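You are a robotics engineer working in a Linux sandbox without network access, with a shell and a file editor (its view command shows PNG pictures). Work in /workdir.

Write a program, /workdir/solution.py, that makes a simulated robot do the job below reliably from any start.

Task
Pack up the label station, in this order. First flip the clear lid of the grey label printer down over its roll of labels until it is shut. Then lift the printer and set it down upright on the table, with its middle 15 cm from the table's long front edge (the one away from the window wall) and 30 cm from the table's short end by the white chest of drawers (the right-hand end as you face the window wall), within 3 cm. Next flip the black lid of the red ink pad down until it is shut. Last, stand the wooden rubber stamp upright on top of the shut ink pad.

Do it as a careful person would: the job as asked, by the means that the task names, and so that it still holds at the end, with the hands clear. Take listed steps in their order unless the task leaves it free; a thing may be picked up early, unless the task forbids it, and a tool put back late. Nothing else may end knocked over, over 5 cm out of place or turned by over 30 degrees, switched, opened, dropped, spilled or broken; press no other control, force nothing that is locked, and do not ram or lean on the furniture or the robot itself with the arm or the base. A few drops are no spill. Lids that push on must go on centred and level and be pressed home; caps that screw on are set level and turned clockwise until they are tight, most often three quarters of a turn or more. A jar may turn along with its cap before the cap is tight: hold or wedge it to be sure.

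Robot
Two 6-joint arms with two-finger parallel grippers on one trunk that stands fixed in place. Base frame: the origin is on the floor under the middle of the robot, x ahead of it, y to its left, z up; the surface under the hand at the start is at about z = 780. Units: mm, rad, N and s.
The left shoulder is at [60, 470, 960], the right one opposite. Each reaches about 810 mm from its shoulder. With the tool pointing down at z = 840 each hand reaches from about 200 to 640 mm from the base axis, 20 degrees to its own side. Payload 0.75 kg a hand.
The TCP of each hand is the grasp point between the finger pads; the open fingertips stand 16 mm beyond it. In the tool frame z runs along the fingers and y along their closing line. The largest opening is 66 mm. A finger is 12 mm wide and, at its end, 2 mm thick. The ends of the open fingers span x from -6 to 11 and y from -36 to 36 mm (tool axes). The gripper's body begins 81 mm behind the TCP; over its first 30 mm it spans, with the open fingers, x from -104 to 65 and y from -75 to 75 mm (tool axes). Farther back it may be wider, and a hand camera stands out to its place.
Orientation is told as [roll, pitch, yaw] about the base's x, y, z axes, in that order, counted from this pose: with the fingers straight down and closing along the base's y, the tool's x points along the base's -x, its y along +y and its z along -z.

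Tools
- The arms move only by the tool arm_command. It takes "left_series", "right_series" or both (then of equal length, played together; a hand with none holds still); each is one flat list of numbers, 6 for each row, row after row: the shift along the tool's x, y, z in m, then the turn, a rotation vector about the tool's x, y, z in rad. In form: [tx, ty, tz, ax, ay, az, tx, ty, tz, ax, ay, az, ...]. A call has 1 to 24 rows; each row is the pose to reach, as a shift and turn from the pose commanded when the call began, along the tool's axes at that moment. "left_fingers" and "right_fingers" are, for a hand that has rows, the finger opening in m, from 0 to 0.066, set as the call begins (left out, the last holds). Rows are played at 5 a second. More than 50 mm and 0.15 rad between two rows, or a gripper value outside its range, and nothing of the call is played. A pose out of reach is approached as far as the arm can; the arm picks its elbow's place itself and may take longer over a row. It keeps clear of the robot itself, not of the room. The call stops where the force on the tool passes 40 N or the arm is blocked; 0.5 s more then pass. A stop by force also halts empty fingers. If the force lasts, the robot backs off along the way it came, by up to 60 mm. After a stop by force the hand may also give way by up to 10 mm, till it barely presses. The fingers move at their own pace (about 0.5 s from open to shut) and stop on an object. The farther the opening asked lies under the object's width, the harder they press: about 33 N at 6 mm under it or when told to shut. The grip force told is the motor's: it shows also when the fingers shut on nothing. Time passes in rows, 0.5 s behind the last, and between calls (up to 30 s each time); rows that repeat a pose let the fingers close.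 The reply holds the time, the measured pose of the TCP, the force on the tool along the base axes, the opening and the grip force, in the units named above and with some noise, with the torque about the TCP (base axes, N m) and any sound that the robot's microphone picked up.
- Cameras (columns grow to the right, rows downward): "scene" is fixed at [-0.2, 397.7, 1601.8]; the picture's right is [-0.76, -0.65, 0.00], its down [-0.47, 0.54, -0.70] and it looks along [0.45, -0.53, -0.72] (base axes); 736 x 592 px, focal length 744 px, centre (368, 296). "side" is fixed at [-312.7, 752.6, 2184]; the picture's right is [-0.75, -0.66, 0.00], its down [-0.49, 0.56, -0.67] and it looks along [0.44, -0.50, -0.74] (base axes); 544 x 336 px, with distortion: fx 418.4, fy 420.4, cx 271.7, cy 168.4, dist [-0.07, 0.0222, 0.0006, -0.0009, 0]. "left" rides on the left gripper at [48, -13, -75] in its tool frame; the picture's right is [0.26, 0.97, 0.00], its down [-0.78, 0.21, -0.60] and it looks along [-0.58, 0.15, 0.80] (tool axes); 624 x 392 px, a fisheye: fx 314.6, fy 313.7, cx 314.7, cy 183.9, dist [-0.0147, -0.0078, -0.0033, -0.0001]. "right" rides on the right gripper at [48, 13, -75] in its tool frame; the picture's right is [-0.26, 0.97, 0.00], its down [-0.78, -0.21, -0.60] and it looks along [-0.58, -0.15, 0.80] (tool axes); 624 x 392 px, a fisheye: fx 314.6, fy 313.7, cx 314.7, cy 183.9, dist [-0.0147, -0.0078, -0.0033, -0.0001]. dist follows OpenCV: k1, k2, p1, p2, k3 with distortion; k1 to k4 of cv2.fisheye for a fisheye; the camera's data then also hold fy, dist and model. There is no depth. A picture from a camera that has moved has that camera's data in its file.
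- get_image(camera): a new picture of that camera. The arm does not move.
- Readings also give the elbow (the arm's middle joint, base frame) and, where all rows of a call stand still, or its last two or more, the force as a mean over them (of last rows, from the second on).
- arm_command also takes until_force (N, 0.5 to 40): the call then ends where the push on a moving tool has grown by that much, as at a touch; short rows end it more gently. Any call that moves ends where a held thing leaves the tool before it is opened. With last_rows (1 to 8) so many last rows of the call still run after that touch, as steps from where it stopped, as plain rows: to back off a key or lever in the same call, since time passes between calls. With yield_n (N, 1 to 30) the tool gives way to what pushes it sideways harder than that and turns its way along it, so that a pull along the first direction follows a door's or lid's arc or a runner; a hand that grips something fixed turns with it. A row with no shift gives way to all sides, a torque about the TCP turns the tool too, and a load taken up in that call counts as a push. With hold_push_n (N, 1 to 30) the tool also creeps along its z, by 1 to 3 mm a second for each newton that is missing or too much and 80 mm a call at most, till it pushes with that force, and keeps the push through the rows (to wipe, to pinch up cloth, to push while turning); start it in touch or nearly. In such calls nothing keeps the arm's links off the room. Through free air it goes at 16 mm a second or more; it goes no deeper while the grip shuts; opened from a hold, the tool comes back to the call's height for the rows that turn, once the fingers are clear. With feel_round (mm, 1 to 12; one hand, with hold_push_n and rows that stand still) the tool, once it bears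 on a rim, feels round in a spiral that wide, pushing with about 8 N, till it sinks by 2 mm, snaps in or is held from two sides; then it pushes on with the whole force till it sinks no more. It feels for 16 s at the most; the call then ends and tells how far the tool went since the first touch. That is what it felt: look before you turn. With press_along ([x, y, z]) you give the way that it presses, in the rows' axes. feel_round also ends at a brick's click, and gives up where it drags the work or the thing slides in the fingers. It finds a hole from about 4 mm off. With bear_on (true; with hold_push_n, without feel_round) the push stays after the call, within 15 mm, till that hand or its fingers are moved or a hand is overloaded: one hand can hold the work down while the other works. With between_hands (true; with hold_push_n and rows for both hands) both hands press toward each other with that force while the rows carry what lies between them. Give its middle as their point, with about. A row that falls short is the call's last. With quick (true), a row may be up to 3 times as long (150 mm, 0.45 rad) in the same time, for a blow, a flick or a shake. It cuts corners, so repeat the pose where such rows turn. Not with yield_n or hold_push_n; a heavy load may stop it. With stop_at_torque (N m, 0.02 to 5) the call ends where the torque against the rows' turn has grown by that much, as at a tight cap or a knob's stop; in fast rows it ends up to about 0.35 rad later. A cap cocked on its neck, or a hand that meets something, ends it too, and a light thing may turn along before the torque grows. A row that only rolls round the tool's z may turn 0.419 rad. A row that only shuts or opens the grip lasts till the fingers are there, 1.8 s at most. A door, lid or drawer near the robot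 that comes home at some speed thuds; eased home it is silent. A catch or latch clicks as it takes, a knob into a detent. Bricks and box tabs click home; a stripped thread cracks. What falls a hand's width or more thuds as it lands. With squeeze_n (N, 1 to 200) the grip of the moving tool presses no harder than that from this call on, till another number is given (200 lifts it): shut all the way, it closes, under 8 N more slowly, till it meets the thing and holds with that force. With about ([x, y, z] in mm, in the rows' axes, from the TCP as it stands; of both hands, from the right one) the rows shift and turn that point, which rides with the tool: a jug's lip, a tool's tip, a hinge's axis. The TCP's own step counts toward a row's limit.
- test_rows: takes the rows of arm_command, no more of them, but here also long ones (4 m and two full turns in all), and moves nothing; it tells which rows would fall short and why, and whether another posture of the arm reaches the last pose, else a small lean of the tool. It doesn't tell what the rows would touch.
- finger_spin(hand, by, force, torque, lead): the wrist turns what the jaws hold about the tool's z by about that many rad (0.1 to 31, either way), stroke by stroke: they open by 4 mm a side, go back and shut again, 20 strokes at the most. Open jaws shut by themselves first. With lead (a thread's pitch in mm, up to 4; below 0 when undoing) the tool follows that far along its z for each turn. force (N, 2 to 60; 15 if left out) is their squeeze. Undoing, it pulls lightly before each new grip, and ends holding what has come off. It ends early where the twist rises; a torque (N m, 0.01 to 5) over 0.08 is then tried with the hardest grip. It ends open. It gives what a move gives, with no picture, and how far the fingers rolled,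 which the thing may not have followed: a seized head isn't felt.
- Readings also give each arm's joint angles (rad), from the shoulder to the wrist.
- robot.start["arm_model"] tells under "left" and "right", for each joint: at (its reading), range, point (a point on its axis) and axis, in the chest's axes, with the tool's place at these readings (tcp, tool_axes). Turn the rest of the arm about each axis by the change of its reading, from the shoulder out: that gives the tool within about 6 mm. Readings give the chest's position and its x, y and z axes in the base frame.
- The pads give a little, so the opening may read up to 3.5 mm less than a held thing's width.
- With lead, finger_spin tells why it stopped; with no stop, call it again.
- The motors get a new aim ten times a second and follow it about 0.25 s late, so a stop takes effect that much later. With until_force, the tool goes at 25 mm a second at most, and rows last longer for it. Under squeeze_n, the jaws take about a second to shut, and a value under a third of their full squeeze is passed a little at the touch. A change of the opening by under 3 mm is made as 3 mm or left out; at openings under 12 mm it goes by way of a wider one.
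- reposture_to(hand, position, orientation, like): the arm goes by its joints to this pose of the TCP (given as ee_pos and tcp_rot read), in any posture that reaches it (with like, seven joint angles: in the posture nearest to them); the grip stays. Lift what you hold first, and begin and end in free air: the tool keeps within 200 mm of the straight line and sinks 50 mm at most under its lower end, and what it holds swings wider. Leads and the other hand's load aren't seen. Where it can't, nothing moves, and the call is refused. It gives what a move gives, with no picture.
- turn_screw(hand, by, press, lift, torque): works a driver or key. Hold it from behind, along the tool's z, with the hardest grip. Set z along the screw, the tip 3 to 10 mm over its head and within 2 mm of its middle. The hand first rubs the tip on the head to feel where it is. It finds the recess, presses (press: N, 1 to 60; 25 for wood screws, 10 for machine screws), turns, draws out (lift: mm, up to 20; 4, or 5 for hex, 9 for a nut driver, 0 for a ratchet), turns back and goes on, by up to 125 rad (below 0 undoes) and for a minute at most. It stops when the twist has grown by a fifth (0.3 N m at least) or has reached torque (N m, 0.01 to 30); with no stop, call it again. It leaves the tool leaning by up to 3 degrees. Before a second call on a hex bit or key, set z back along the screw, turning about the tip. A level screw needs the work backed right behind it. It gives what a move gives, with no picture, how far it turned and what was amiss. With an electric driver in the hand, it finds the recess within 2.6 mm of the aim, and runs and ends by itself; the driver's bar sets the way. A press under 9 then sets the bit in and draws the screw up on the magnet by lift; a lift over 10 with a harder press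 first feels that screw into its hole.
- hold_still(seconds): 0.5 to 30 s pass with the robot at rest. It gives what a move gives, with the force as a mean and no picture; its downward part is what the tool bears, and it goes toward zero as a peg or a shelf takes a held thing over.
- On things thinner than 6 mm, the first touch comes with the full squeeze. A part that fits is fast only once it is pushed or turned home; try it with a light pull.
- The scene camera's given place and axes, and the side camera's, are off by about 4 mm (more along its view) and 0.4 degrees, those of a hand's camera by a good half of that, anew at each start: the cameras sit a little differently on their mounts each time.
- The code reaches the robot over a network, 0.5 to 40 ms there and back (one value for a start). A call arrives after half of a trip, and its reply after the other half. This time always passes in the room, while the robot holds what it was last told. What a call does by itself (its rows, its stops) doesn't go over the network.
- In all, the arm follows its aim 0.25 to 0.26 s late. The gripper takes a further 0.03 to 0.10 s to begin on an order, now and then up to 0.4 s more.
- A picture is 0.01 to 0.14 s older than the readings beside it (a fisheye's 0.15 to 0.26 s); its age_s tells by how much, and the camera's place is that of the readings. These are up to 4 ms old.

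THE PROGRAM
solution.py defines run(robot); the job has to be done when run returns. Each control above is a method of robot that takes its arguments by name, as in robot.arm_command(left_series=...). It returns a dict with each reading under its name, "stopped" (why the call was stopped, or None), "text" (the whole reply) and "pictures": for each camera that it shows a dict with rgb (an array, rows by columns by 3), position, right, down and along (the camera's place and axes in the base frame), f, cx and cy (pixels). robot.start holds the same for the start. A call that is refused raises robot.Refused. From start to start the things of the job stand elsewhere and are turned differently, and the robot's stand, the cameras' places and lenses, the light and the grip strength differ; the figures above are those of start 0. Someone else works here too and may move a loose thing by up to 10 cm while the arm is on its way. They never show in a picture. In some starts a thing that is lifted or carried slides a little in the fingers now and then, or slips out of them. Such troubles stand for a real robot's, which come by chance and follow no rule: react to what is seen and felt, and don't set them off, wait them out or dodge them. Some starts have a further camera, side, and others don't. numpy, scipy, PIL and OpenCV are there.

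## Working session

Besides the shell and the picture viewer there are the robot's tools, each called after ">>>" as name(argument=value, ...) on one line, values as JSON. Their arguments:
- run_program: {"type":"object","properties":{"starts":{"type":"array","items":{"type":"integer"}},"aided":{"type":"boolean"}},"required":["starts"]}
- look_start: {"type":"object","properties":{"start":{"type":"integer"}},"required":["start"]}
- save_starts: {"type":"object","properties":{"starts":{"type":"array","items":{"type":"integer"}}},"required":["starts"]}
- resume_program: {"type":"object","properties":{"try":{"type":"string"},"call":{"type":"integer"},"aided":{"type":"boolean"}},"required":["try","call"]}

Start 0 reads:
time: 0.0
left_ee_pos: [324.5, 142.4, 1059.8]
left_tcp_rot: [0.01, 0.005, -0.002]
left_ft_force: [-0.6, 0.6, 0.3]
left_wrist_torque: [0.06, 0.01, 0.03]
left_grip_width: 65.9
left_gripper_force: 0.0
left_joint angles: [0.892, 0.223, 0.0, 1.281, -0.002, 1.651, 0.89]
left_elbow: [138.0, 372.9, 1239.0]
right_ee_pos: [307.5, -176.1, 1061.3]
right_tcp_rot: [-0.005, 0.005, 0.002]
right_ft_force: [-0.5, 0.3, 0.7]
right_wrist_torque: [0.0, -0.02, 0.01]
right_grip_width: 65.9
right_gripper_force: 0.1
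right_joint angles: [0.871, 0.089, 0.0, 1.457, 0.002, 1.604, 0.867]
right_elbow: [115.1, -404.1, 1254.0]
chest position: [-0.0, -0.1, 960.0]
chest axes: [[1.0, 0.0, 0.0], [0.0, 1.0, 0.0], [0.0, 0.0, 1.0]]
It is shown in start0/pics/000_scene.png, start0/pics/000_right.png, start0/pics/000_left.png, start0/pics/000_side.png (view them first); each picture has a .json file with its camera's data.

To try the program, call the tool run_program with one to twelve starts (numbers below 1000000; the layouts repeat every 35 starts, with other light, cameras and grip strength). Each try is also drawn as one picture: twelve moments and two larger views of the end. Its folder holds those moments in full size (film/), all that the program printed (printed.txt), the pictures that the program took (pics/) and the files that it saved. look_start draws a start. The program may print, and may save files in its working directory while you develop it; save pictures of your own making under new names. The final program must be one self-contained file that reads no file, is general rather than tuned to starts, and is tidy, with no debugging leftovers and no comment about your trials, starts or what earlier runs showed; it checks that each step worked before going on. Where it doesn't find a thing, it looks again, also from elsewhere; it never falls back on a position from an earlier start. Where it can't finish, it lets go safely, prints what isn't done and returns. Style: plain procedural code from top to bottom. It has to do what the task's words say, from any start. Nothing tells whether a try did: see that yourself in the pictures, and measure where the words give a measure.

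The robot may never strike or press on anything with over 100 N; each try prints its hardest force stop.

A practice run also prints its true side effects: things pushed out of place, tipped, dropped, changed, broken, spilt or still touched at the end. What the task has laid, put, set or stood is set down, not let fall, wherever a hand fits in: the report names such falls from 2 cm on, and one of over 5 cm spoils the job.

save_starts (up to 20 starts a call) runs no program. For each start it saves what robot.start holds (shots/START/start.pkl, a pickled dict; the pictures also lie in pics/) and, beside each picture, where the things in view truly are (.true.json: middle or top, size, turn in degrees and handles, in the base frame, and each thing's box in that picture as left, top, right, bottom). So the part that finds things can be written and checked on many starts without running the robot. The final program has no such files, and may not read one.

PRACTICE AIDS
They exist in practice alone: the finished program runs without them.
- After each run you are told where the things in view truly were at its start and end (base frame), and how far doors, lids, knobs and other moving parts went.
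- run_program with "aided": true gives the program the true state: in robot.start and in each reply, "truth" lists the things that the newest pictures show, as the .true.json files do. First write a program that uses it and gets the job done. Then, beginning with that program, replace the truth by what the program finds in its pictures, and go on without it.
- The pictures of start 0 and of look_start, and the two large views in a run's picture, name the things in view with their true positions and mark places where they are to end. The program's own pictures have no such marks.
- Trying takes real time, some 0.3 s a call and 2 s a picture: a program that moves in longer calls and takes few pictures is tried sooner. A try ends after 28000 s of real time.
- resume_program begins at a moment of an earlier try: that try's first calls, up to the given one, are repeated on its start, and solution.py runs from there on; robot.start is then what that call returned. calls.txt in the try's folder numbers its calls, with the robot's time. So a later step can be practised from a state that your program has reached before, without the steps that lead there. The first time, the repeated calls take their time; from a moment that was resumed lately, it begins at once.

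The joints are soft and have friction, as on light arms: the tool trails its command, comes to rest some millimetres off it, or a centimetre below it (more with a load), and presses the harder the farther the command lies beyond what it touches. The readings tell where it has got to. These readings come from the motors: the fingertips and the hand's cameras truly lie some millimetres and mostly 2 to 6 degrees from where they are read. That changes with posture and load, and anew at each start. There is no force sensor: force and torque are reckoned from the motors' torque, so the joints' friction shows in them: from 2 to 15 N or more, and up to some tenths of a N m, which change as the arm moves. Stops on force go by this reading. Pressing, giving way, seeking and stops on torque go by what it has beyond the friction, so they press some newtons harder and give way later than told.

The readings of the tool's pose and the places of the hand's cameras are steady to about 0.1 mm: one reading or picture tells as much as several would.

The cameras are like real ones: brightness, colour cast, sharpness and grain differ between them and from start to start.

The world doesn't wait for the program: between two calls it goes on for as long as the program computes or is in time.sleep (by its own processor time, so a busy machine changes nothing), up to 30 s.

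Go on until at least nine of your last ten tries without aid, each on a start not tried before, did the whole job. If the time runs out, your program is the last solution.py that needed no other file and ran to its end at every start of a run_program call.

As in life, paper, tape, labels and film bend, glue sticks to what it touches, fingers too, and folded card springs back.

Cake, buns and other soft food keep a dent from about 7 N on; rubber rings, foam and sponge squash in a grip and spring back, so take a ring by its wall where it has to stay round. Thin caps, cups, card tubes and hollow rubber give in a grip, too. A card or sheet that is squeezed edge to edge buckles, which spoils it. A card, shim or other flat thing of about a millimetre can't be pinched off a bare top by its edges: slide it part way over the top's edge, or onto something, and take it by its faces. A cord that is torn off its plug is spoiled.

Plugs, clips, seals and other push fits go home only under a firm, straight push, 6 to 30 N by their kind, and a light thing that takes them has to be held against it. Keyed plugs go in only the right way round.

```bash
cd /workdir; ls -laR . | head -50; cat start0/pics/*.json; nproc; python3 -c "import cv2, numpy, scipy; print(cv2.__version__, numpy.__version__, scipy.__version__)"
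```

```text
.:
total 16
drwxr-xr-x  4 agent agent 4096 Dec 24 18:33 .
drwxr-xr-x 22 root  root  4096 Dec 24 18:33 ..
drwxr-xr-x  2 agent agent 4096 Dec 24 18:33 pics
drwxr-xr-x  3 agent agent 4096 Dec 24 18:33 start0

./pics:
total 8
drwxr-xr-x 2 agent agent 4096 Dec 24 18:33 .
drwxr-xr-x 4 agent agent 4096 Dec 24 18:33 ..

./start0:
total 12
drwxr-xr-x 3 agent agent 4096 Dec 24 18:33 .
drwxr-xr-x 4 agent agent 4096 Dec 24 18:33 ..
drwxr-xr-x 2 agent agent 4096 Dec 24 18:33 pics

./start0/pics:
total 1624
drwxr-xr-x 2 agent agent   4096 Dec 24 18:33 .
drwxr-xr-x 3 agent agent   4096 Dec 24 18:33 ..
-rw-r--r-- 1 agent agent    274 Jan  1  1970 000_left.json
-rw-r--r-- 1 agent agent 335687 Jan  1  1970 000_left.png
-rw-r--r-- 1 agent agent    278 Jan  1  1970 000_right.json
-rw-r--r-- 1 agent agent 345207 Jan  1  1970 000_right.png
-rw-r--r-- 1 agent agent    195 Jan  1  1970 000_scene.json
-rw-r--r-- 1 agent agent 664882 Jan  1  1970 000_scene.png
-rw-r--r-- 1 agent agent    269 Jan  1  1970 000_side.json
-rw-r--r-- 1 agent agent 282770 Jan  1  1970 000_side.png
{"position": [277.4, 128.4, 1135.4], "right": [-0.2551, 0.9668, 0.0121], "down": [0.7797, 0.1983, 0.5939], "along": [0.5718, 0.161, -0.8045], "f": 314.6, "cx": 314.7, "cy": 183.9, "fy": 313.7, "dist": [-0.0147, -0.0078, -0.0033, -0.0001], "model": "fisheye", "age_s": 0.223}{"position": [259.9, -163.1, 1136.4], "right": [0.2538, 0.9672, -0.0066], "down": [0.7799, -0.2005, 0.5929], "along": [0.5721, -0.1556, -0.8053], "f": 314.6, "cx": 314.7, "cy": 183.9, "fy": 313.7, "dist": [-0.0147, -0.0078, -0.0033, -0.0001], "model": "fisheye", "age_s": 0.226}{"position": [-0.2, 397.7, 1601.8], "right": [-0.7589, -0.6512, 0.0], "down": [-0.4669, 0.5441, -0.6971], "along": [0.4539, -0.5291, -0.717], "f": 744.5, "cx": 368.0, "cy":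 296.0, "age_s": 0.049}{"position": [-312.7, 752.6, 2184.0], "right": [-0.7512, -0.66, 0.0], "down": [-0.491, 0.5589, -0.6682], "along": [0.441, -0.502, -0.744], "f": 418.4, "cx": 271.7, "cy": 168.4, "fy": 420.4, "dist": [-0.07, 0.0222, 0.0006, -0.0009, 0], "model": "radial", "age_s": 0.041}2
4.12.0 2.3.5 1.16.1
```

View /workdir/start0/pics/000_scene.png

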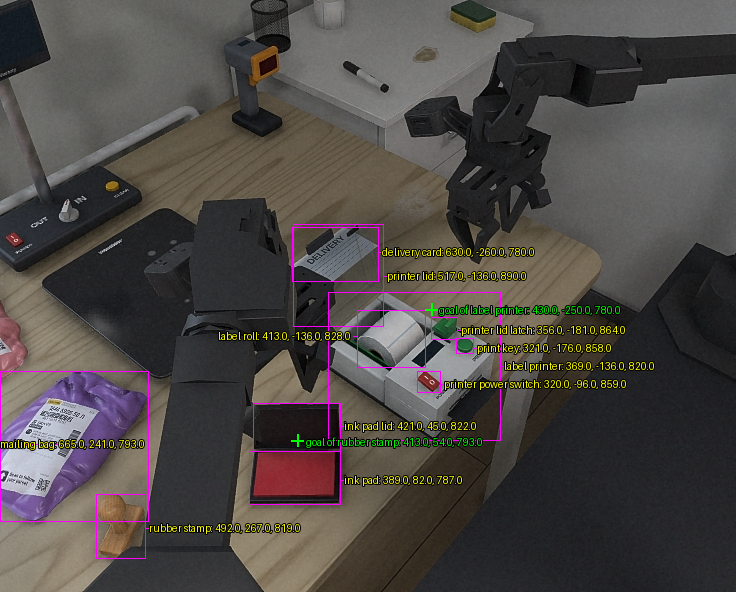

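View /workdir/start0/pics/000_right.png

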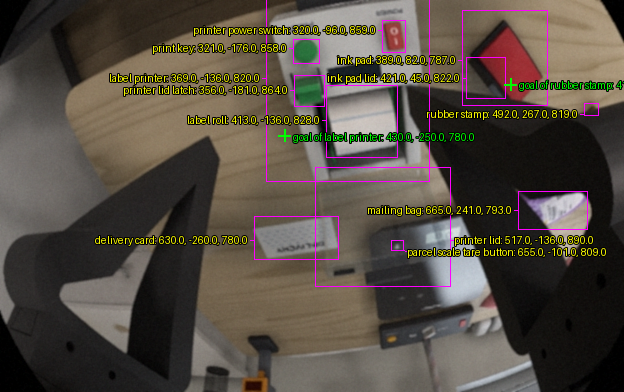

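View /workdir/start0/pics/000_left.png

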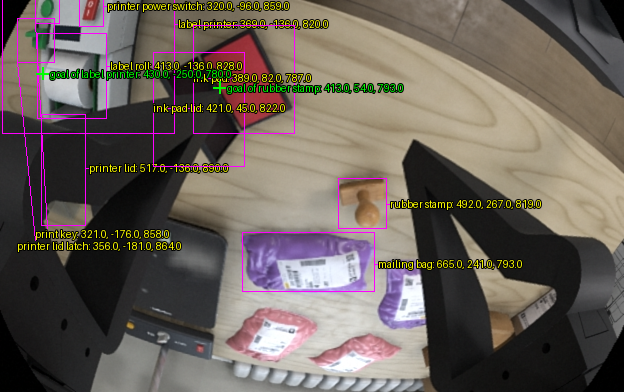

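View /workdir/start0/pics/000_side.png

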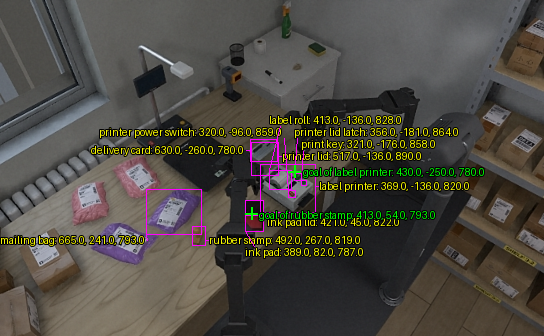

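>>> save_starts(starts=[0,1,2,3,4,5,6,7,8,9,10,11,12,13,14,15,16,17,18,19])

```text
shots/0: start.pkl, pics/000_scene.true.json, pics/000_right.true.json, pics/000_left.true.json, pics/000_side.true.json
shots/1: start.pkl, pics/000_scene.true.json, pics/000_right.true.json, pics/000_left.true.json, pics/000_side.true.json
shots/2: start.pkl, pics/000_scene.true.json, pics/000_right.true.json, pics/000_left.true.json, pics/000_side.true.json
shots/3: start.pkl, pics/000_scene.true.json, pics/000_right.true.json, pics/000_left.true.json, pics/000_side.true.json
shots/4: start.pkl, pics/000_scene.true.json, pics/000_right.true.json, pics/000_left.true.json, pics/000_side.true.json
shots/5: start.pkl, pics/000_scene.true.json, pics/000_right.true.json, pics/000_left.true.json, pics/000_side.true.json
shots/6: start.pkl, pics/000_scene.true.json, pics/000_right.true.json, pics/000_left.true.json, pics/000_side.true.json
shots/7: start.pkl, pics/000_scene.true.json, pics/000_right.true.json, pics/000_left.true.json, pics/000_side.true.json
shots/8: start.pkl, pics/000_scene.true.json, pics/000_right.true.json, pics/000_left.true.json, pics/000_side.true.json
shots/9: start.pkl, pics/000_scene.true.json, pics/000_right.true.json, pics/000_left.true.json, pics/000_side.true.json
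shots/10: start.pkl, pics/000_scene.true.json, pics/000_right.true.json, pics/000_left.true.json, pics/000_side.true.json
shots/11: start.pkl, pics/000_scene.true.json, pics/000_right.true.json, pics/000_left.true.json, pics/000_side.true.json
shots/12: start.pkl, pics/000_scene.true.json, pics/000_right.true.json, pics/000_left.true.json, pics/000_side.true.json
shots/13: start.pkl, pics/000_scene.true.json, pics/000_right.true.json, pics/000_left.true.json, pics/000_side.true.json
shots/14: start.pkl, pics/000_scene.true.json, pics/000_right.true.json, pics/000_left.true.json, pics/000_side.true.json
shots/15: start.pkl, pics/000_scene.true.json, pics/000_right.true.json, pics/000_left.true.json, pics/000_side.true.json
shots/16: start.pkl, pics/000_scene.true.json, pics/000_right.true.json, pics/000_left.true.json, pics/000_side.true.json
shots/17: start.pkl, pics/000_scene.true.json, pics/000_right.true.json, pics/000_left.true.json, pics/000_side.true.json
shots/18: start.pkl, pics/000_scene.true.json, pics/000_right.true.json, pics/000_left.true.json, pics/000_side.true.json
shots/19: start.pkl, pics/000_scene.true.json, pics/000_right.true.json, pics/000_left.true.json, pics/000_side.true.json
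```

```bash
cd /workdir; ls shots/0 shots/0/pics; cat shots/0/pics/000_scene.true.json; echo; cat shots/0/pics/000_left.true.json; echo; python3 -c "
import pickle
s=pickle.load(open('shots/0/start.pkl','rb'))
for k,v in s.items():
    if k=='pictures':
        for c,p in v.items(): print(c,{kk:(vv if kk!='rgb' else vv.shape) for kk,vv in p.items()})
    else: print(k,':',v)
"
```

```text
shots/0:
pics
start.pkl

shots/0/pics:
000_left.json
000_left.png
000_left.true.json
000_right.json
000_right.png
000_right.true.json
000_scene.json
000_scene.png
000_scene.true.json
000_side.json
000_side.png
000_side.true.json
{"time_s": 0.0, "things": [{"name": "printer lid", "centre": [517.0, -136.0, 890.0], "handles": [[540.0, -136.0, 946.0]], "moves": "turns", "axis": [0.0, 1.0, 0.0], "pivot": [479.0, -136.0, 843.0], "now": 105.0, "shut_open": [0.0, 105.0], "box": [293, 224, 383, 326]}, {"name": "label printer", "centre": [369.0, -136.0, 820.0], "size": [130.0, 218.0, 79.0], "yaw": -90.0, "tilt": 0, "foot_top_z": [780.0, 859.0], "box": [328, 292, 500, 440]}, {"name": "sorting table", "top": [706.0, 258.0, 780.0], "size": [1585.0, 832.0], "yaw": -90.0}, {"name": "ink pad lid", "centre": [421.0, 45.0, 822.0], "handles": [[423.0, 43.0, 863.0]], "moves": "turns", "axis": [0.76, 0.65, 0.0], "pivot": [413.0, 54.0, 788.0], "now": 100.3, "shut_open": [0.0, 178.0], "box": [253, 403, 340, 451]}, {"name": "rubber stamp", "centre": [492.0, 267.0, 819.0], "size": [62.0, 32.0, 78.0], "yaw": 118.0, "tilt": 0, "foot_top_z": [780.0, 858.0], "handles": [[492.0, 267.0, 841.0]], "box": [96, 494, 145, 558]}, {"name": "ink pad", "centre": [389.0, 82.0, 787.0], "size": [110.0, 71.0, 13.0], "yaw": -139.0, "tilt": 0, "foot_top_z": [780.0, 793.0], "box": [249, 451, 340, 504]}, {"name": "print key", "centre":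 [321.0, -176.0, 858.0], "moves": "slides", "axis": [0.0, 0.0, -1.0], "now": -0.0, "shut_open": [0.0, 3.0], "box": [456, 338, 473, 353]}, {"name": "printer lid latch", "centre": [356.0, -181.0, 864.0], "handles": [[349.0, -181.0, 875.0]], "moves": "slides", "axis": [-1.0, 0.0, 0.0], "now": -0.0, "shut_open": [0.0, 6.0], "box": [431, 317, 457, 339]}, {"name": "printer power switch", "centre": [320.0, -96.0, 859.0], "moves": "turns", "axis": [0.0, 1.0, 0.0], "pivot": [321.0, -96.0, 857.0], "now": -12.0, "shut_open": [-12.0, 12.0], "box": [417, 371, 440, 392]}, {"name": "label roll", "centre": [413.0, -136.0, 828.0], "size": [72.0, 72.0, 64.0], "yaw": 0.0, "tilt": 90, "foot_top_z": [786.0, 869.0], "box": [357, 310, 425, 367]}, {"name": "parcel scale tare button", "centre": [655.0, -101.0, 809.0], "handles": [[655.0, -101.0, 811.0]], "moves": "slides", "axis": [0.0, 0.0, -1.0], "now": -0.0, "shut_open": [0.0, 2.0]}, {"name": "delivery card", "centre": [630.0, -260.0, 780.0], "size": [127.0, 76.0, 0.0], "yaw": -90.0, "tilt": 0, "foot_top_z": [780.0, 780.0], "box": [292, 227, 378, 281]}, {"name": "mailing bag", "centre": [665.0, 241.0, 793.0], "size": [154.0, 216.0, 26.0], "yaw": -164.0, "tilt": 0, "foot_top_z": [780.0, 806.0], "box": [0, 371, 148, 521]}]}
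{"time_s": 0.0, "things": [{"name": "printer lid", "centre": [517.0, -136.0, 890.0], "handles": [[540.0, -136.0, 946.0]], "moves": "turns", "axis": [0.0, 1.0, 0.0], "pivot": [479.0, -136.0, 843.0], "now": 105.0, "shut_open": [0.0, 105.0], "box": [41, 114, 85, 225]}, {"name": "label printer", "centre": [369.0, -136.0, 820.0], "size": [130.0, 218.0, 79.0], "yaw": -90.0, "tilt": 0, "foot_top_z": [780.0, 859.0], "box": [2, -79, 174, 133]}, {"name": "sorting table", "top": [706.0, 258.0, 780.0], "size": [1585.0, 832.0], "yaw": -90.0}, {"name": "ink pad lid", "centre": [421.0, 45.0, 822.0], "handles": [[423.0, 43.0, 863.0]], "moves": "turns", "axis": [0.76, 0.65, 0.0], "pivot": [413.0, 54.0, 788.0], "now": 100.3, "shut_open": [0.0, 178.0], "box": [153, 52, 244, 166]}, {"name": "rubber stamp", "centre": [492.0, 267.0, 819.0], "size": [62.0, 32.0, 78.0], "yaw": 118.0, "tilt": 0, "foot_top_z": [780.0, 858.0], "handles": [[492.0, 267.0, 841.0]], "box": [338, 178, 386, 228]}, {"name": "ink pad", "centre": [389.0, 82.0, 787.0], "size": [110.0, 71.0, 13.0], "yaw": -139.0, "tilt": 0, "foot_top_z": [780.0, 793.0], "box": [193, 25, 294, 133]}, {"name": "print key", "centre": [321.0, -176.0, 858.0], "moves": "slides", "axis": [0.0, 0.0, -1.0], "now": -0.0, "shut_open": [0.0, 3.0], "box": [35, -8, 59, 23]}, {"name": "printer lid latch", "centre": [356.0, -181.0, 864.0], "handles": [[349.0, -181.0, 875.0]], "moves": "slides", "axis": [-1.0, 0.0, 0.0], "now": -0.0, "shut_open": [0.0, 6.0], "box": [17, 18, 54, 62]}, {"name": "printer power switch", "centre": [320.0, -96.0, 859.0], "moves": "turns", "axis": [0.0, 1.0, 0.0], "pivot": [321.0, -96.0, 857.0], "now": -12.0, "shut_open": [-12.0, 12.0], "box": [79, -9, 103, 26]}, {"name": "label roll", "centre": [413.0, -136.0, 828.0], "size": [72.0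, 72.0, 64.0], "yaw": 0.0, "tilt": 90, "foot_top_z": [786.0, 869.0], "box": [37, 33, 106, 118]}, {"name": "parcel scale tare button", "centre": [655.0, -101.0, 809.0], "handles": [[655.0, -101.0, 811.0]], "moves": "slides", "axis": [0.0, 0.0, -1.0], "now": -0.0, "shut_open": [0.0, 2.0]}, {"name": "delivery card", "centre": [630.0, -260.0, 780.0], "size": [127.0, 76.0, 0.0], "yaw": -90.0, "tilt": 0, "foot_top_z": [780.0, 780.0]}, {"name": "mailing bag", "centre": [665.0, 241.0, 793.0], "size": [154.0, 216.0, 26.0], "yaw": -164.0, "tilt": 0, "foot_top_z": [780.0, 806.0], "box": [242, 232, 374, 291]}]}
stopped : None
text : time: 0.0
left_ee_pos: [324.5, 142.4, 1059.8]
left_tcp_rot: [0.01, 0.005, -0.002]
left_ft_force: [-0.6, 0.6, 0.3]
left_wrist_torque: [0.06, 0.01, 0.03]
left_grip_width: 65.9
left_gripper_force: 0.0
left_joint angles: [0.892, 0.223, 0.0, 1.281, -0.002, 1.651, 0.89]
left_elbow: [138.0, 372.9, 1239.0]
right_ee_pos: [307.5, -176.1, 1061.3]
right_tcp_rot: [-0.005, 0.005, 0.002]
right_ft_force: [-0.5, 0.3, 0.7]
right_wrist_torque: [0.0, -0.02, 0.01]
right_grip_width: 65.9
right_gripper_force: 0.1
right_joint angles: [0.871, 0.089, 0.0, 1.457, 0.002, 1.604, 0.867]
right_elbow: [115.1, -404.1, 1254.0]
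chest position: [-0.0, -0.1, 960.0]
chest axes: [[1.0, 0.0, 0.0], [0.0, 1.0, 0.0], [0.0, 0.0, 1.0]]
time : 0.0
left_ee_pos : [324.5, 142.4, 1059.8]
left_tcp_rot : [0.01, 0.005, -0.002]
left_ft_force : [-0.6, 0.6, 0.3]
left_wrist_torque : [0.06, 0.01, 0.03]
left_grip_width : 65.9
left_gripper_force : 0.0
left_joint angles : [0.892, 0.223, 0.0, 1.281, -0.002, 1.651, 0.89]
left_elbow : [138.0, 372.9, 1239.0]
right_ee_pos : [307.5, -176.1, 1061.3]
right_tcp_rot : [-0.005, 0.005, 0.002]
right_ft_force : [-0.5, 0.3, 0.7]
right_wrist_torque : [0.0, -0.02, 0.01]
right_grip_width : 65.9
right_gripper_force : 0.1
right_joint angles : [0.871, 0.089, 0.0, 1.457, 0.002, 1.604, 0.867]
right_elbow : [115.1, -404.1, 1254.0]
chest position : [-0.0, -0.1, 960.0]
chest axes : [[1.0, 0.0, 0.0], [0.0, 1.0, 0.0], [0.0, 0.0, 1.0]]
scene {'position': array([-2.0000e-01,  3.9770e+02,  1.6018e+03]), 'right': array([-0.7589, -0.6512,  0.    ]), 'down': array([-0.4669,  0.5441, -0.6971]), 'along': array([ 0.4539, -0.5291, -0.717 ]), 'f': 744.5, 'cx': 368.0, 'cy': 296.0, 'age_s': 0.049, 'rgb': (592, 736, 3)}
right {'position': array([ 259.9, -163.1, 1136.4]), 'right': array([ 0.2538,  0.9672, -0.0066]), 'down': array([ 0.7799, -0.2005,  0.5929]), 'along': array([ 0.5721, -0.1556, -0.8053]), 'f': 314.6, 'cx': 314.7, 'cy': 183.9, 'fy': 313.7, 'dist': array([-0.0147, -0.0078, -0.0033, -0.0001]), 'model': 'fisheye', 'age_s': 0.226, 'rgb': (392, 624, 3)}
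left {'position': array([ 277.4,  128.4, 1135.4]), 'right': array([-0.2551,  0.9668,  0.0121]), 'down': array([0.7797, 0.1983, 0.5939]), 'along': array([ 0.5718,  0.161 , -0.8045]), 'f': 314.6, 'cx': 314.7, 'cy': 183.9, 'fy': 313.7, 'dist': array([-0.0147, -0.0078, -0.0033, -0.0001]), 'model': 'fisheye', 'age_s': 0.223, 'rgb': (392, 624, 3)}
side {'position': array([-312.7,  752.6, 2184. ]), 'right': array([-0.7512, -0.66  ,  0.    ]), 'down': array([-0.491 ,  0.5589, -0.6682]), 'along': array([ 0.441, -0.502, -0.744]), 'f': 418.4, 'cx': 271.7, 'cy': 168.4, 'fy': 420.4, 'dist': array([-0.07  ,  0.0222,  0.0006, -0.0009,  0.    ]), 'model': 'radial', 'age_s': 0.041, 'rgb': (336, 544, 3)}
arm_model : {'left': {'at': [0.89274, 0.2227, 0.0, 1.28072, -0.00175, 1.65073, 0.89047], 'range': [[-3.05433, 3.05433], [-1.81514, 1.22173], [0.0, 0.0], [0.03491, 3.10669], [-3.05433, 3.05433], [-1.8326, 2.19911], [-3.05433, 3.05433]], 'point': [[60.0, 470.0, -48.0], [60.0, 470.0, 0.0], [60.0, 470.0, 0.0], [138.0, 373.2, 279.4], [263.2, 217.8, 292.9], [325.8, 140.1, 299.6], [325.1, 141.2, 194.9]], 'axis': [[0.0, 0.0, -1.0], [0.7788, 0.6273, 0.0], [0.0, 0.0, 0.0], [0.7788, 0.6273, 0.0], [-0.6259, 0.777, -0.0673], [0.7787, 0.6274, 0.0017], [0.0066, -0.0109, 0.9999]], 'slides': [False, False, False, False, False, False, False], 'tcp': [324.5, 142.2, 99.9], 'tool_axes': [[-1.0, 0.0012, 0.0058], [0.0013, 0.9999, 0.0109], [-0.0058, 0.0109, -0.9999]]}, 'right': {'at': [0.87022, 0.08831, 0.0, 1.45752, 0.00192, 1.60378, 0.8676], 'range': [[-3.05433, 3.05433], [-1.81514, 1.22173], [0.0, 0.0], [0.03491, 3.10669], [-3.05433, 3.05433], [-1.8326, 2.19911], [-3.05433, 3.05433]], 'point': [[60.0, -470.0, -48.1], [60.0, -470.0, 0.0], [60.0, -470.0, 0.0], [115.3, -404.4, 293.6], [244.2, -251.6, 298.6], [308.6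, -175.2, 301.1], [307.9, -175.7, 196.4]], 'axis': [[0.0, 0.0, 1.0], [-0.7645, 0.6446, 0.0], [0.0, 0.0, 0.0], [-0.7645, 0.6446, 0.0], [0.6444, 0.7643, 0.025], [-0.7645, 0.6446, 0.0018], [-0.0065, -0.0049, -1.0]], 'slides': [False, False, False, False, False, False, False], 'tcp': [307.4, -176.1, 101.4], 'tool_axes': [[-1.0, -0.0019, 0.0058], [-0.0019, 1.0, -0.0049], [-0.0057, -0.0049, -1.0]]}}
```

>>> save_starts(starts=[20,21,22,23,24,25,26,27,28,29,30,31,32,33,34,35,36,37,38,39])

```text
shots/20: start.pkl, pics/000_scene.true.json, pics/000_right.true.json, pics/000_left.true.json, pics/000_side.true.json
shots/21: start.pkl, pics/000_scene.true.json, pics/000_right.true.json, pics/000_left.true.json, pics/000_side.true.json
shots/22: start.pkl, pics/000_scene.true.json, pics/000_right.true.json, pics/000_left.true.json, pics/000_side.true.json
shots/23: start.pkl, pics/000_scene.true.json, pics/000_right.true.json, pics/000_left.true.json, pics/000_side.true.json
shots/24: start.pkl, pics/000_scene.true.json, pics/000_right.true.json, pics/000_left.true.json, pics/000_side.true.json
shots/25: start.pkl, pics/000_scene.true.json, pics/000_right.true.json, pics/000_left.true.json, pics/000_side.true.json
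shots/26: start.pkl, pics/000_scene.true.json, pics/000_right.true.json, pics/000_left.true.json, pics/000_side.true.json
shots/27: start.pkl, pics/000_scene.true.json, pics/000_right.true.json, pics/000_left.true.json, pics/000_side.true.json
shots/28: start.pkl, pics/000_scene.true.json, pics/000_right.true.json, pics/000_left.true.json, pics/000_side.true.json
shots/29: start.pkl, pics/000_scene.true.json, pics/000_right.true.json, pics/000_left.true.json, pics/000_side.true.json
shots/30: start.pkl, pics/000_scene.true.json, pics/000_right.true.json, pics/000_left.true.json, pics/000_side.true.json
shots/31: start.pkl, pics/000_scene.true.json, pics/000_right.true.json, pics/000_left.true.json, pics/000_side.true.json
shots/32: start.pkl, pics/000_scene.true.json, pics/000_right.true.json, pics/000_left.true.json, pics/000_side.true.json
shots/33: start.pkl, pics/000_scene.true.json, pics/000_right.true.json, pics/000_left.true.json, pics/000_side.true.json
shots/34: start.pkl, pics/000_scene.true.json, pics/000_right.true.json, pics/000_left.true.json, pics/000_side.true.json
shots/35: start.pkl, pics/000_scene.true.json, pics/000_right.true.json, pics/000_left.true.json, pics/000_side.true.json
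shots/36: start.pkl, pics/000_scene.true.json, pics/000_right.true.json, pics/000_left.true.json, pics/000_side.true.json
shots/37: start.pkl, pics/000_scene.true.json, pics/000_right.true.json, pics/000_left.true.json, pics/000_side.true.json
shots/38: start.pkl, pics/000_scene.true.json, pics/000_right.true.json, pics/000_left.true.json, pics/000_side.true.json
shots/39: start.pkl, pics/000_scene.true.json, pics/000_right.true.json, pics/000_left.true.json, pics/000_side.true.json
```

```bash
cd /workdir; cat > tab.py <<'E'
import json,pickle,glob,sys,os
import numpy as np
for s in sorted(int(os.path.basename(d)) for d in glob.glob('shots/*')):
    st=pickle.load(open(f'shots/{s}/start.pkl','rb'))
    T={}
    for f in glob.glob(f'shots/{s}/pics/*.true.json'):
        for t in json.load(open(f))['things']:
            T.setdefault(t['name'],t)
    g=lambda n,k: T[n].get(k) if n in T else None
    tb=T['sorting table']
    print(s,'cams',list(st['pictures']),'table',tb['top'],tb['size'],tb['yaw'],'scene',st['pictures']['scene']['position'],st['pictures']['scene']['f'])
    print('   pr',g('label printer','centre'),g('label printer','size'),g('label printer','yaw'),'lid',g('printer lid','now'),'| pad',g('ink pad','centre'),g('ink pad','size'),g('ink pad','yaw'),g('ink pad lid','now'),'| st',g('rubber stamp','centre'),g('rubber stamp','size'),g('rubber stamp','yaw'),g('rubber stamp','tilt'))
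    print('   ',[ (n,t['centre']) for n,t in T.items() if not any(k in n for k in ['print','ink','stamp','table','roll'])], st['left_ee_pos'],st['right_ee_pos'])
E
python3 tab.py
```

```text
0 cams ['scene', 'right', 'left', 'side'] table [706.0, 258.0, 780.0] [1585.0, 832.0] -90.0 scene [-2.0000e-01  3.9770e+02  1.6018e+03] 744.5
   pr [369.0, -136.0, 820.0] [130.0, 218.0, 79.0] -90.0 lid 105.0 | pad [389.0, 82.0, 787.0] [110.0, 71.0, 13.0] -139.0 100.3 | st [492.0, 267.0, 819.0] [62.0, 32.0, 78.0] 118.0 0
    [('parcel scale tare button', [655.0, -101.0, 809.0]), ('delivery card', [630.0, -260.0, 780.0]), ('mailing bag', [665.0, 241.0, 793.0])] [324.5, 142.4, 1059.8] [307.5, -176.1, 1061.3]
1 cams ['scene', 'right', 'left', 'side'] table [706.0, 258.0, 780.0] [1585.0, 832.0] -90.0 scene [1123.8 -397.  1532.7] 579.9
   pr [434.0, -67.0, 820.0] [130.0, 218.0, 79.0] -90.0 lid 105.0 | pad [383.0, 117.0, 787.0] [110.0, 71.0, 13.0] 31.0 100.3 | st [522.0, 164.0, 819.0] [62.0, 32.0, 78.0] -88.0 0
    [('mailing bag', [665.0, 241.0, 793.0])] [326.4, 138.4, 1060.3] [336.0, -709.4, 1073.4]
2 cams ['scene', 'right', 'left', 'side'] table [656.0, 308.0, 780.0] [1585.0, 832.0] -90.0 scene [ 345.9 -840.8 1721.3] 813.3
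   pr [411.0, -88.0, 820.0] [130.0, 218.0, 79.0] -90.0 lid 105.0 | pad [323.0, 187.0, 787.0] [110.0, 71.0, 13.0] -56.0 100.3 | st [272.0, 399.0, 819.0] [62.0, 32.0, 78.0] -124.0 0
    [] [281.2, 216.0, 1150.4] [363.3, -673.1, 1075.6]
3 cams ['scene', 'right', 'left', 'side'] table [706.0, 308.0, 780.0] [1585.0, 832.0] -90.0 scene [ 188.8 -897.7 1639.6] 635.2
   pr [402.0, -68.0, 820.0] [130.0, 218.0, 79.0] -90.0 lid 105.0 | pad [353.0, 162.0, 787.0] [110.0, 71.0, 13.0] -36.0 100.3 | st [427.0, 405.0, 819.0] [62.0, 32.0, 78.0] 173.0 0
    [] [312.8, 166.6, 1095.1] [360.7, -676.4, 1052.6]
4 cams ['scene', 'right', 'left', 'side'] table [706.0, 207.0, 780.0] [1585.0, 832.0] -90.0 scene [ 992.3  -27.8 1544.8] 806.3
   pr [450.0, -220.0, 820.0] [130.0, 218.0, 79.0] -90.0 lid 105.0 | pad [414.0, 41.0, 787.0] [110.0, 71.0, 13.0] 93.0 100.3 | st [519.0, 235.0, 819.0] [62.0, 32.0, 78.0] -108.0 0
    [('delivery card', [630.0, -310.0, 780.0]), ('parcel scale tare button', [655.0, -151.0, 809.0])] [274.5, 93.4, 1059.9] [330.1, -256.6, 1104.0]
5 cams ['scene', 'right', 'left', 'side'] table [656.0, 308.0, 780.0] [1585.0, 832.0] -90.0 scene [-361.3  222.8 1599.2] 710.3
   pr [352.0, -8.0, 820.0] [130.0, 218.0, 79.0] -90.0 lid 105.0 | pad [276.0, 185.0, 787.0] [110.0, 71.0, 13.0] 28.0 100.3 | st [286.0, 300.0, 819.0] [62.0, 32.0, 78.0] -102.0 0
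    [] [295.0, 196.8, 1132.1] [378.5, -646.7, 1044.4]
6 cams ['scene', 'right', 'left', 'side'] table [756.0, 257.0, 780.0] [1585.0, 832.0] -90.0 scene [ 132.3  572.6 1512. ] 722.3
   pr [444.0, -71.0, 820.0] [130.0, 218.0, 79.0] -90.0 lid 105.0 | pad [497.0, 79.0, 787.0] [110.0, 71.0, 13.0] 149.0 100.3 | st [524.0, 258.0, 819.0] [62.0, 32.0, 78.0] -112.0 0
    [] [269.7, 106.4, 1059.8] [327.7, -717.9, 1071.5]
7 cams ['scene', 'right', 'left', 'side'] table [656.0, 207.0, 780.0] [1585.0, 832.0] -90.0 scene [-164.7 -379.  1528.5] 775.1
   pr [350.0, -135.0, 820.0] [130.0, 218.0, 79.0] -90.0 lid 105.0 | pad [381.0, 13.0, 787.0] [110.0, 71.0, 13.0] 65.0 100.3 | st [346.0, 360.0, 819.0] [62.0, 32.0, 78.0] 102.0 0
    [('delivery card', [580.0, -310.0, 780.0]), ('parcel scale tare button', [605.0, -151.0, 809.0])] [280.2, 77.3, 1095.4] [401.1, -269.3, 1060.3]
8 cams ['scene', 'right', 'left', 'side'] table [706.0, 308.0, 780.0] [1585.0, 832.0] -90.0 scene [1273.   474.  1696.5] 813.3
   pr [430.0, -139.0, 820.0] [130.0, 218.0, 79.0] -90.0 lid 105.0 | pad [438.0, 209.0, 787.0] [110.0, 71.0, 13.0] -128.0 100.3 | st [318.0, 245.0, 819.0] [62.0, 32.0, 78.0] -43.0 0
    [] [318.3, 155.6, 1060.4] [344.3, -699.9, 1078.0]
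9 cams ['scene', 'right', 'left', 'side'] table [706.0, 308.0, 780.0] [1585.0, 832.0] -90.0 scene [ 257.5 -765.  1807.6] 813.3
   pr [474.0, -184.0, 820.0] [130.0, 218.0, 79.0] -90.0 lid 105.0 | pad [483.0, 61.0, 787.0] [110.0, 71.0, 13.0] 8.0 100.3 | st [466.0, 355.0, 819.0] [62.0, 32.0, 78.0] -162.0 0
    [] [281.8, 70.0, 1059.7] [312.3, -734.0, 1071.6]
10 cams ['scene', 'right', 'left', 'side'] table [706.0, 308.0, 780.0] [1585.0, 832.0] -90.0 scene [ 364.2 -940.4 1626.1] 813.3
   pr [453.0, -96.0, 820.0] [130.0, 218.0, 79.0] -90.0 lid 105.0 | pad [384.0, 167.0, 787.0] [110.0, 71.0, 13.0] -158.0 100.3 | st [339.0, 363.0, 819.0] [62.0, 32.0, 78.0] 53.0 0
    [] [264.6, 119.4, 1080.1] [350.1, -692.3, 1095.3]
11 cams ['scene', 'right', 'left', 'side'] table [656.0, 257.0, 780.0] [1585.0, 832.0] -90.0 scene [-375.7  321.4 1500.5] 696.3
   pr [316.0, -26.0, 820.0] [130.0, 218.0, 79.0] -90.0 lid 105.0 | pad [295.0, 120.0, 787.0] [110.0, 71.0, 13.0] -148.0 100.3 | st [287.0, 280.0, 819.0] [62.0, 32.0, 78.0] 30.0 0
    [('mailing bag', [615.0, 241.0, 793.0])] [373.8, 262.5, 1082.2] [352.9, -686.2, 1044.7]
12 cams ['scene', 'right', 'left', 'side'] table [706.0, 257.0, 780.0] [1585.0, 832.0] -90.0 scene [-309.8  410.6 1465.3] 675.6
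   pr [405.0, -125.0, 820.0] [130.0, 218.0, 79.0] -90.0 lid 105.0 | pad [389.0, 192.0, 787.0] [110.0, 71.0, 13.0] 63.0 100.3 | st [515.0, 308.0, 819.0] [62.0, 32.0, 78.0] -153.0 0
    [('mailing bag', [665.0, 241.0, 793.0])] [327.3, 136.1, 1060.2] [345.7, -695.6, 1047.3]
13 cams ['scene', 'right', 'left', 'side'] table [656.0, 258.0, 780.0] [1585.0, 832.0] -90.0 scene [1092.9 -423.  1645.7] 813.3
   pr [317.0, -125.0, 820.0] [130.0, 218.0, 79.0] -90.0 lid 105.0 | pad [407.0, 66.0, 787.0] [110.0, 71.0, 13.0] -150.0 100.3 | st [283.0, 319.0, 819.0] [62.0, 32.0, 78.0] -146.0 0
    [('parcel scale tare button', [605.0, -101.0, 809.0]), ('delivery card', [580.0, -260.0, 780.0]), ('mailing bag', [615.0, 241.0, 793.0])] [323.2, 145.4, 1059.7] [328.8, -132.0, 1060.9]
14 cams ['scene', 'right', 'left', 'side'] table [656.0, 208.0, 780.0] [1585.0, 832.0] -90.0 scene [ 363.1 -716.5 1410.1] 721.6
   pr [425.0, -140.0, 820.0] [130.0, 218.0, 79.0] -90.0 lid 105.0 | pad [429.0, 97.0, 787.0] [110.0, 71.0, 13.0] -120.0 100.3 | st [356.0, 304.0, 819.0] [62.0, 32.0, 78.0] 111.0 0
    [('parcel scale tare button', [605.0, -151.0, 809.0]), ('mailing bag', [615.0, 191.0, 793.0]), ('delivery card', [580.0, -310.0, 780.0])] [325.5, 139.7, 1060.4] [307.4, -175.8, 1061.4]
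15 cams ['scene', 'right', 'left', 'side'] table [706.0, 257.0, 780.0] [1585.0, 832.0] -90.0 scene [ 169.7 -909.8 1644. ] 623.7
   pr [369.0, -114.0, 820.0] [130.0, 218.0, 79.0] -90.0 lid 105.0 | pad [338.0, 152.0, 787.0] [110.0, 71.0, 13.0] 22.0 100.3 | st [349.0, 375.0, 819.0] [62.0, 32.0, 78.0] 169.0 0
    [('mailing bag', [665.0, 241.0, 793.0])] [357.5, 217.2, 1060.7] [345.8, -695.2, 1047.9]
16 cams ['scene', 'right', 'left', 'side'] table [756.0, 308.0, 780.0] [1585.0, 832.0] -90.0 scene [ 238.2 -827.  1697.2] 813.3
   pr [415.0, -15.0, 820.0] [130.0, 218.0, 79.0] -90.0 lid 105.0 | pad [457.0, 159.0, 787.0] [110.0, 71.0, 13.0] -121.0 100.3 | st [396.0, 294.0, 819.0] [62.0, 32.0, 78.0] 51.0 0
    [] [310.2, 171.4, 1060.3] [359.1, -677.8, 1047.0]
17 cams ['scene', 'right', 'left', 'side'] table [706.0, 257.0, 780.0] [1585.0, 832.0] -90.0 scene [ 312.5 -831.1 1758. ] 813.3
   pr [432.0, -120.0, 820.0] [130.0, 218.0, 79.0] -90.0 lid 105.0 | pad [392.0, 90.0, 787.0] [110.0, 71.0, 13.0] -38.0 100.3 | st [400.0, 367.0, 819.0] [62.0, 32.0, 78.0] 68.0 0
    [('mailing bag', [665.0, 241.0, 793.0])] [325.2, 141.8, 1059.8] [328.3, -716.0, 1049.8]
18 cams ['scene', 'right', 'left', 'side'] table [756.0, 258.0, 780.0] [1585.0, 832.0] -90.0 scene [ 282.5  792.6 1449.7] 653.2
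   pr [458.0, -188.0, 820.0] [130.0, 218.0, 79.0] -90.0 lid 105.0 | pad [379.0, 84.0, 787.0] [110.0, 71.0, 13.0] -89.0 100.3 | st [543.0, 353.0, 819.0] [62.0, 32.0, 78.0] -40.0 0
    [('delivery card', [680.0, -260.0, 780.0]), ('parcel scale tare button', [705.0, -101.0, 809.0])] [275.8, 90.1, 1059.6] [357.6, -216.2, 1060.3]
19 cams ['scene', 'right', 'left', 'side'] table [706.0, 258.0, 780.0] [1585.0, 832.0] -90.0 scene [ 265.7 -915.  1691.7] 813.3
   pr [421.0, -147.0, 820.0] [130.0, 218.0, 79.0] -90.0 lid 105.0 | pad [436.0, 93.0, 787.0] [110.0, 71.0, 13.0] -100.0 100.3 | st [414.0, 391.0, 819.0] [62.0, 32.0, 78.0] -75.0 0
    [('mailing bag', [665.0, 241.0, 793.0])] [328.9, 131.5, 1059.5] [323.2, -723.5, 1101.0]
20 cams ['scene', 'right', 'left', 'side'] table [756.0, 208.0, 780.0] [1585.0, 832.0] -90.0 scene [ 191.5 -708.3 1811.8] 813.3
   pr [430.0, -128.0, 820.0] [130.0, 218.0, 79.0] -90.0 lid 105.0 | pad [477.0, 187.0, 787.0] [110.0, 71.0, 13.0] 101.0 100.3 | st [464.0, 333.0, 819.0] [62.0, 32.0, 78.0] 74.0 0
    [] [302.9, 184.1, 1122.6] [339.9, -702.3, 1046.7]
21 cams ['scene', 'right', 'left', 'side'] table [656.0, 258.0, 780.0] [1585.0, 832.0] -90.0 scene [ 307.7  970.5 1727.9] 813.3
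   pr [354.0, -124.0, 820.0] [130.0, 218.0, 79.0] -90.0 lid 105.0 | pad [374.0, 40.0, 787.0] [110.0, 71.0, 13.0] -7.0 100.3 | st [373.0, 358.0, 819.0] [62.0, 32.0, 78.0] -17.0 0
    [('parcel scale tare button', [605.0, -101.0, 809.0]), ('delivery card', [580.0, -260.0, 780.0])] [274.1, 94.6, 1093.1] [320.9, -149.2, 1060.2]
22 cams ['scene', 'right', 'left', 'side'] table [706.0, 208.0, 780.0] [1585.0, 832.0] -90.0 scene [ 317.7  592.7 1499.3] 637.2
   pr [410.0, -173.0, 820.0] [130.0, 218.0, 79.0] -90.0 lid 105.0 | pad [369.0, 70.0, 787.0] [110.0, 71.0, 13.0] 37.0 100.3 | st [319.0, 234.0, 819.0] [62.0, 32.0, 78.0] -4.0 0
    [] [270.3, 106.3, 1109.1] [310.7, -169.9, 1110.1]
23 cams ['scene', 'right', 'left', 'side'] table [706.0, 208.0, 780.0] [1585.0, 832.0] -90.0 scene [1026.8 -259.3 1395.3] 813.3
   pr [432.0, -172.0, 820.0] [130.0, 218.0, 79.0] -90.0 lid 105.0 | pad [440.0, 59.0, 787.0] [110.0, 71.0, 13.0] -67.0 100.3 | st [460.0, 239.0, 819.0] [62.0, 32.0, 78.0] 94.0 0
    [('parcel scale tare button', [655.0, -151.0, 809.0]), ('delivery card', [630.0, -310.0, 780.0]), ('mailing bag', [665.0, 191.0, 793.0])] [329.3, 131.1, 1059.7] [359.5, -213.9, 1060.1]
24 cams ['scene', 'right', 'left', 'side'] table [706.0, 308.0, 780.0] [1585.0, 832.0] -90.0 scene [ 173.7 -782.8 1738.5] 813.3
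   pr [474.0, -114.0, 820.0] [130.0, 218.0, 79.0] -90.0 lid 105.0 | pad [446.0, 94.0, 787.0] [110.0, 71.0, 13.0] 118.0 100.3 | st [455.0, 241.0, 819.0] [62.0, 32.0, 78.0] -106.0 0
    [] [314.7, 162.8, 1060.6] [325.8, -721.9, 1097.7]
25 cams ['scene', 'right', 'left', 'side'] table [656.0, 207.0, 780.0] [1585.0, 832.0] -90.0 scene [1239.3  281.9 1679. ] 813.3
   pr [446.0, -93.0, 820.0] [130.0, 218.0, 79.0] -90.0 lid 105.0 | pad [381.0, 68.0, 787.0] [110.0, 71.0, 13.0] 166.0 100.3 | st [270.0, 193.0, 819.0] [62.0, 32.0, 78.0] 54.0 0
    [('parcel scale tare button', [605.0, -151.0, 809.0]), ('delivery card', [580.0, -310.0, 780.0])] [279.1, 78.6, 1096.8] [328.0, -133.0, 1060.1]
26 cams ['scene', 'right', 'left', 'side'] table [706.0, 208.0, 780.0] [1585.0, 832.0] -90.0 scene [ 119.4 -777.9 1758.8] 578.8
   pr [428.0, -110.0, 820.0] [130.0, 218.0, 79.0] -90.0 lid 105.0 | pad [368.0, 109.0, 787.0] [110.0, 71.0, 13.0] 175.0 100.3 | st [498.0, 246.0, 819.0] [62.0, 32.0, 78.0] -158.0 0
    [('mailing bag', [665.0, 191.0, 793.0])] [314.6, 162.0, 1060.3] [323.2, -724.4, 1094.8]
27 cams ['scene', 'right', 'left', 'side'] table [706.0, 257.0, 780.0] [1585.0, 832.0] -90.0 scene [  -1.8 -643.  1767.8] 647.9
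   pr [451.0, -156.0, 820.0] [130.0, 218.0, 79.0] -90.0 lid 105.0 | pad [450.0, 169.0, 787.0] [110.0, 71.0, 13.0] 13.0 100.3 | st [310.0, 235.0, 819.0] [62.0, 32.0, 78.0] 102.0 0
    [] [312.8, 167.3, 1060.2] [330.9, -713.4, 1051.2]
28 cams ['scene', 'right', 'left', 'side'] table [706.0, 308.0, 780.0] [1585.0, 832.0] -90.0 scene [1144.6 -170.9 1659.7] 544.9
   pr [385.0, -97.0, 820.0] [130.0, 218.0, 79.0] -90.0 lid 105.0 | pad [505.0, 118.0, 787.0] [110.0, 71.0, 13.0] 98.0 100.3 | st [358.0, 429.0, 819.0] [62.0, 32.0, 78.0] -134.0 0
    [] [270.2, 105.8, 1061.0] [343.1, -699.4, 1047.7]
29 cams ['scene', 'right', 'left', 'side'] table [706.0, 307.0, 780.0] [1585.0, 832.0] -90.0 scene [  57.3 -773.6 1707.6] 617.9
   pr [465.0, -67.0, 820.0] [130.0, 218.0, 79.0] -90.0 lid 105.0 | pad [460.0, 164.0, 787.0] [110.0, 71.0, 13.0] 164.0 100.3 | st [329.0, 327.0, 819.0] [62.0, 32.0, 78.0] -41.0 0
    [('mailing bag', [665.0, 291.0, 793.0])] [346.3, 235.0, 1086.2] [350.6, -689.7, 1047.2]
30 cams ['scene', 'right', 'left', 'side'] table [656.0, 258.0, 780.0] [1585.0, 832.0] -90.0 scene [ 294.4 -760.  1825. ] 813.3
   pr [385.0, -219.0, 820.0] [130.0, 218.0, 79.0] -90.0 lid 105.0 | pad [375.0, 179.0, 787.0] [110.0, 71.0, 13.0] 62.0 100.3 | st [303.0, 350.0, 819.0] [62.0, 32.0, 78.0] -145.0 0
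    [] [259.6, 129.8, 1104.7] [323.5, -721.1, 1047.7]
31 cams ['scene', 'right', 'left', 'side'] table [656.0, 308.0, 780.0] [1585.0, 832.0] -90.0 scene [-189.2  431.7 1446.1] 728.8
   pr [311.0, -46.0, 820.0] [130.0, 218.0, 79.0] -90.0 lid 105.0 | pad [358.0, 106.0, 787.0] [110.0, 71.0, 13.0] 171.0 100.3 | st [332.0, 274.0, 819.0] [62.0, 32.0, 78.0] 99.0 0
    [('parcel scale tare button', [605.0, -51.0, 809.0]), ('delivery card', [580.0, -210.0, 780.0])] [308.7, 174.6, 1121.5] [275.8, -89.2, 1059.5]
32 cams ['scene', 'right', 'left', 'side'] table [706.0, 207.0, 780.0] [1585.0, 832.0] -90.0 scene [ 134.  -855.2 1684.6] 813.3
   pr [383.0, -87.0, 820.0] [130.0, 218.0, 79.0] -90.0 lid 105.0 | pad [442.0, 118.0, 787.0] [110.0, 71.0, 13.0] 12.0 100.3 | st [386.0, 233.0, 819.0] [62.0, 32.0, 78.0] 163.0 0
    [('mailing bag', [665.0, 191.0, 793.0])] [325.3, 140.7, 1059.5] [332.9, -712.8, 1088.0]
33 cams ['scene', 'right', 'left', 'side'] table [706.0, 307.0, 780.0] [1585.0, 832.0] -90.0 scene [1119.5 -270.7 1568.9] 567.9
   pr [402.0, -131.0, 820.0] [130.0, 218.0, 79.0] -90.0 lid 105.0 | pad [361.0, 132.0, 787.0] [110.0, 71.0, 13.0] 97.0 100.3 | st [352.0, 293.0, 819.0] [62.0, 32.0, 78.0] -98.0 0
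    [] [318.5, 155.0, 1059.9] [332.8, -711.5, 1047.8]
34 cams ['scene', 'right', 'left', 'side'] table [656.0, 207.0, 780.0] [1585.0, 832.0] -90.0 scene [ 194.  -877.8 1686.4] 813.3
   pr [427.0, -103.0, 820.0] [130.0, 218.0, 79.0] -90.0 lid 105.0 | pad [363.0, 124.0, 787.0] [110.0, 71.0, 13.0] -149.0 100.3 | st [317.0, 255.0, 819.0] [62.0, 32.0, 78.0] -93.0 0
    [] [275.6, 91.4, 1091.6] [327.3, -717.1, 1046.7]
35 cams ['scene', 'right', 'left', 'side'] table [706.0, 258.0, 780.0] [1585.0, 832.0] -90.0 scene [  297.4 -1006.8  1607.1] 813.3
   pr [369.0, -136.0, 820.0] [130.0, 218.0, 79.0] -90.0 lid 105.0 | pad [389.0, 82.0, 787.0] [110.0, 71.0, 13.0] -139.0 100.3 | st [492.0, 267.0, 819.0] [62.0, 32.0, 78.0] 118.0 0
    [] [268.1, 111.8, 1115.9] [314.0, -732.5, 1083.0]
36 cams ['scene', 'right', 'left', 'side'] table [706.0, 257.0, 780.0] [1585.0, 832.0] -90.0 scene [ 447.4 -679.2 1405.1] 778.3
   pr [434.0, -67.0, 820.0] [130.0, 218.0, 79.0] -90.0 lid 105.0 | pad [383.0, 117.0, 787.0] [110.0, 71.0, 13.0] 31.0 100.3 | st [522.0, 164.0, 819.0] [62.0, 32.0, 78.0] -88.0 0
    [('parcel scale tare button', [655.0, -101.0, 809.0]), ('delivery card', [630.0, -260.0, 780.0])] [261.9, 125.5, 1109.0] [329.0, -131.2, 1060.0]
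37 cams ['scene', 'right', 'left', 'side'] table [656.0, 308.0, 780.0] [1585.0, 832.0] -90.0 scene [ 395.3  772.3 1490. ] 624.0
   pr [411.0, -88.0, 820.0] [130.0, 218.0, 79.0] -90.0 lid 105.0 | pad [323.0, 187.0, 787.0] [110.0, 71.0, 13.0] -56.0 100.3 | st [272.0, 399.0, 819.0] [62.0, 32.0, 78.0] -124.0 0
    [('mailing bag', [615.0, 291.0, 793.0])] [307.2, 176.0, 1061.0] [362.5, -672.6, 1043.1]
38 cams ['scene', 'right', 'left', 'side'] table [706.0, 308.0, 780.0] [1585.0, 832.0] -90.0 scene [ -59.3 -690.1 1741.3] 699.1
   pr [402.0, -68.0, 820.0] [130.0, 218.0, 79.0] -90.0 lid 105.0 | pad [353.0, 162.0, 787.0] [110.0, 71.0, 13.0] -36.0 100.3 | st [427.0, 405.0, 819.0] [62.0, 32.0, 78.0] 173.0 0
    [] [315.0, 162.1, 1090.4] [360.4, -676.4, 1046.1]
39 cams ['scene', 'right', 'left', 'side'] table [706.0, 207.0, 780.0] [1585.0, 832.0] -90.0 scene [ 425.4 -661.2 1508.3] 768.6
   pr [450.0, -220.0, 820.0] [130.0, 218.0, 79.0] -90.0 lid 105.0 | pad [414.0, 41.0, 787.0] [110.0, 71.0, 13.0] 93.0 100.3 | st [519.0, 235.0, 819.0] [62.0, 32.0, 78.0] -108.0 0
    [('delivery card', [630.0, -310.0, 780.0]), ('parcel scale tare button', [655.0, -151.0, 809.0])] [287.0, 41.0, 1058.7] [343.1, -238.4, 1060.2]
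```

```bash
cd /workdir; cat > mont.py <<'E'
import pickle,sys
import numpy as np, cv2
def mont(ims,cols,scale=1.0,labels=None):
    h=max(i.shape[0] for i in ims); w=max(i.shape[1] for i in ims)
    rows=(len(ims)+cols-1)//cols
    M=np.zeros((rows*h,cols*w,3),np.uint8)
    for k,i in enumerate(ims):
        r,c=divmod(k,cols)
        i=i.copy()
        if labels: cv2.putText(i,str(labels[k]),(5,22),0,0.7,(255,255,0),2)
        M[r*h:r*h+i.shape[0],c*w:c*w+i.shape[1]]=i
    if scale!=1: M=cv2.resize(M,None,fx=scale,fy=scale,interpolation=cv2.INTER_AREA)
    return M
def save(n,M): cv2.imwrite(n,M[...,::-1])
if __name__=='__main__':
    cam=sys.argv[1]; ss=[int(a) for a in sys.argv[3:]]
    ims=[pickle.load(open(f'shots/{s}/start.pkl','rb'))['pictures'][cam]['rgb'] for s in ss]
    save(sys.argv[2],mont(ims,3,1.0,ss))
E
mkdir -p v; python3 mont.py scene v/a.png 0 1 2 3 4 5;  python3 mont.py scene v/b.png 6 7 8 13 14 23
```

```text
(no output)
```

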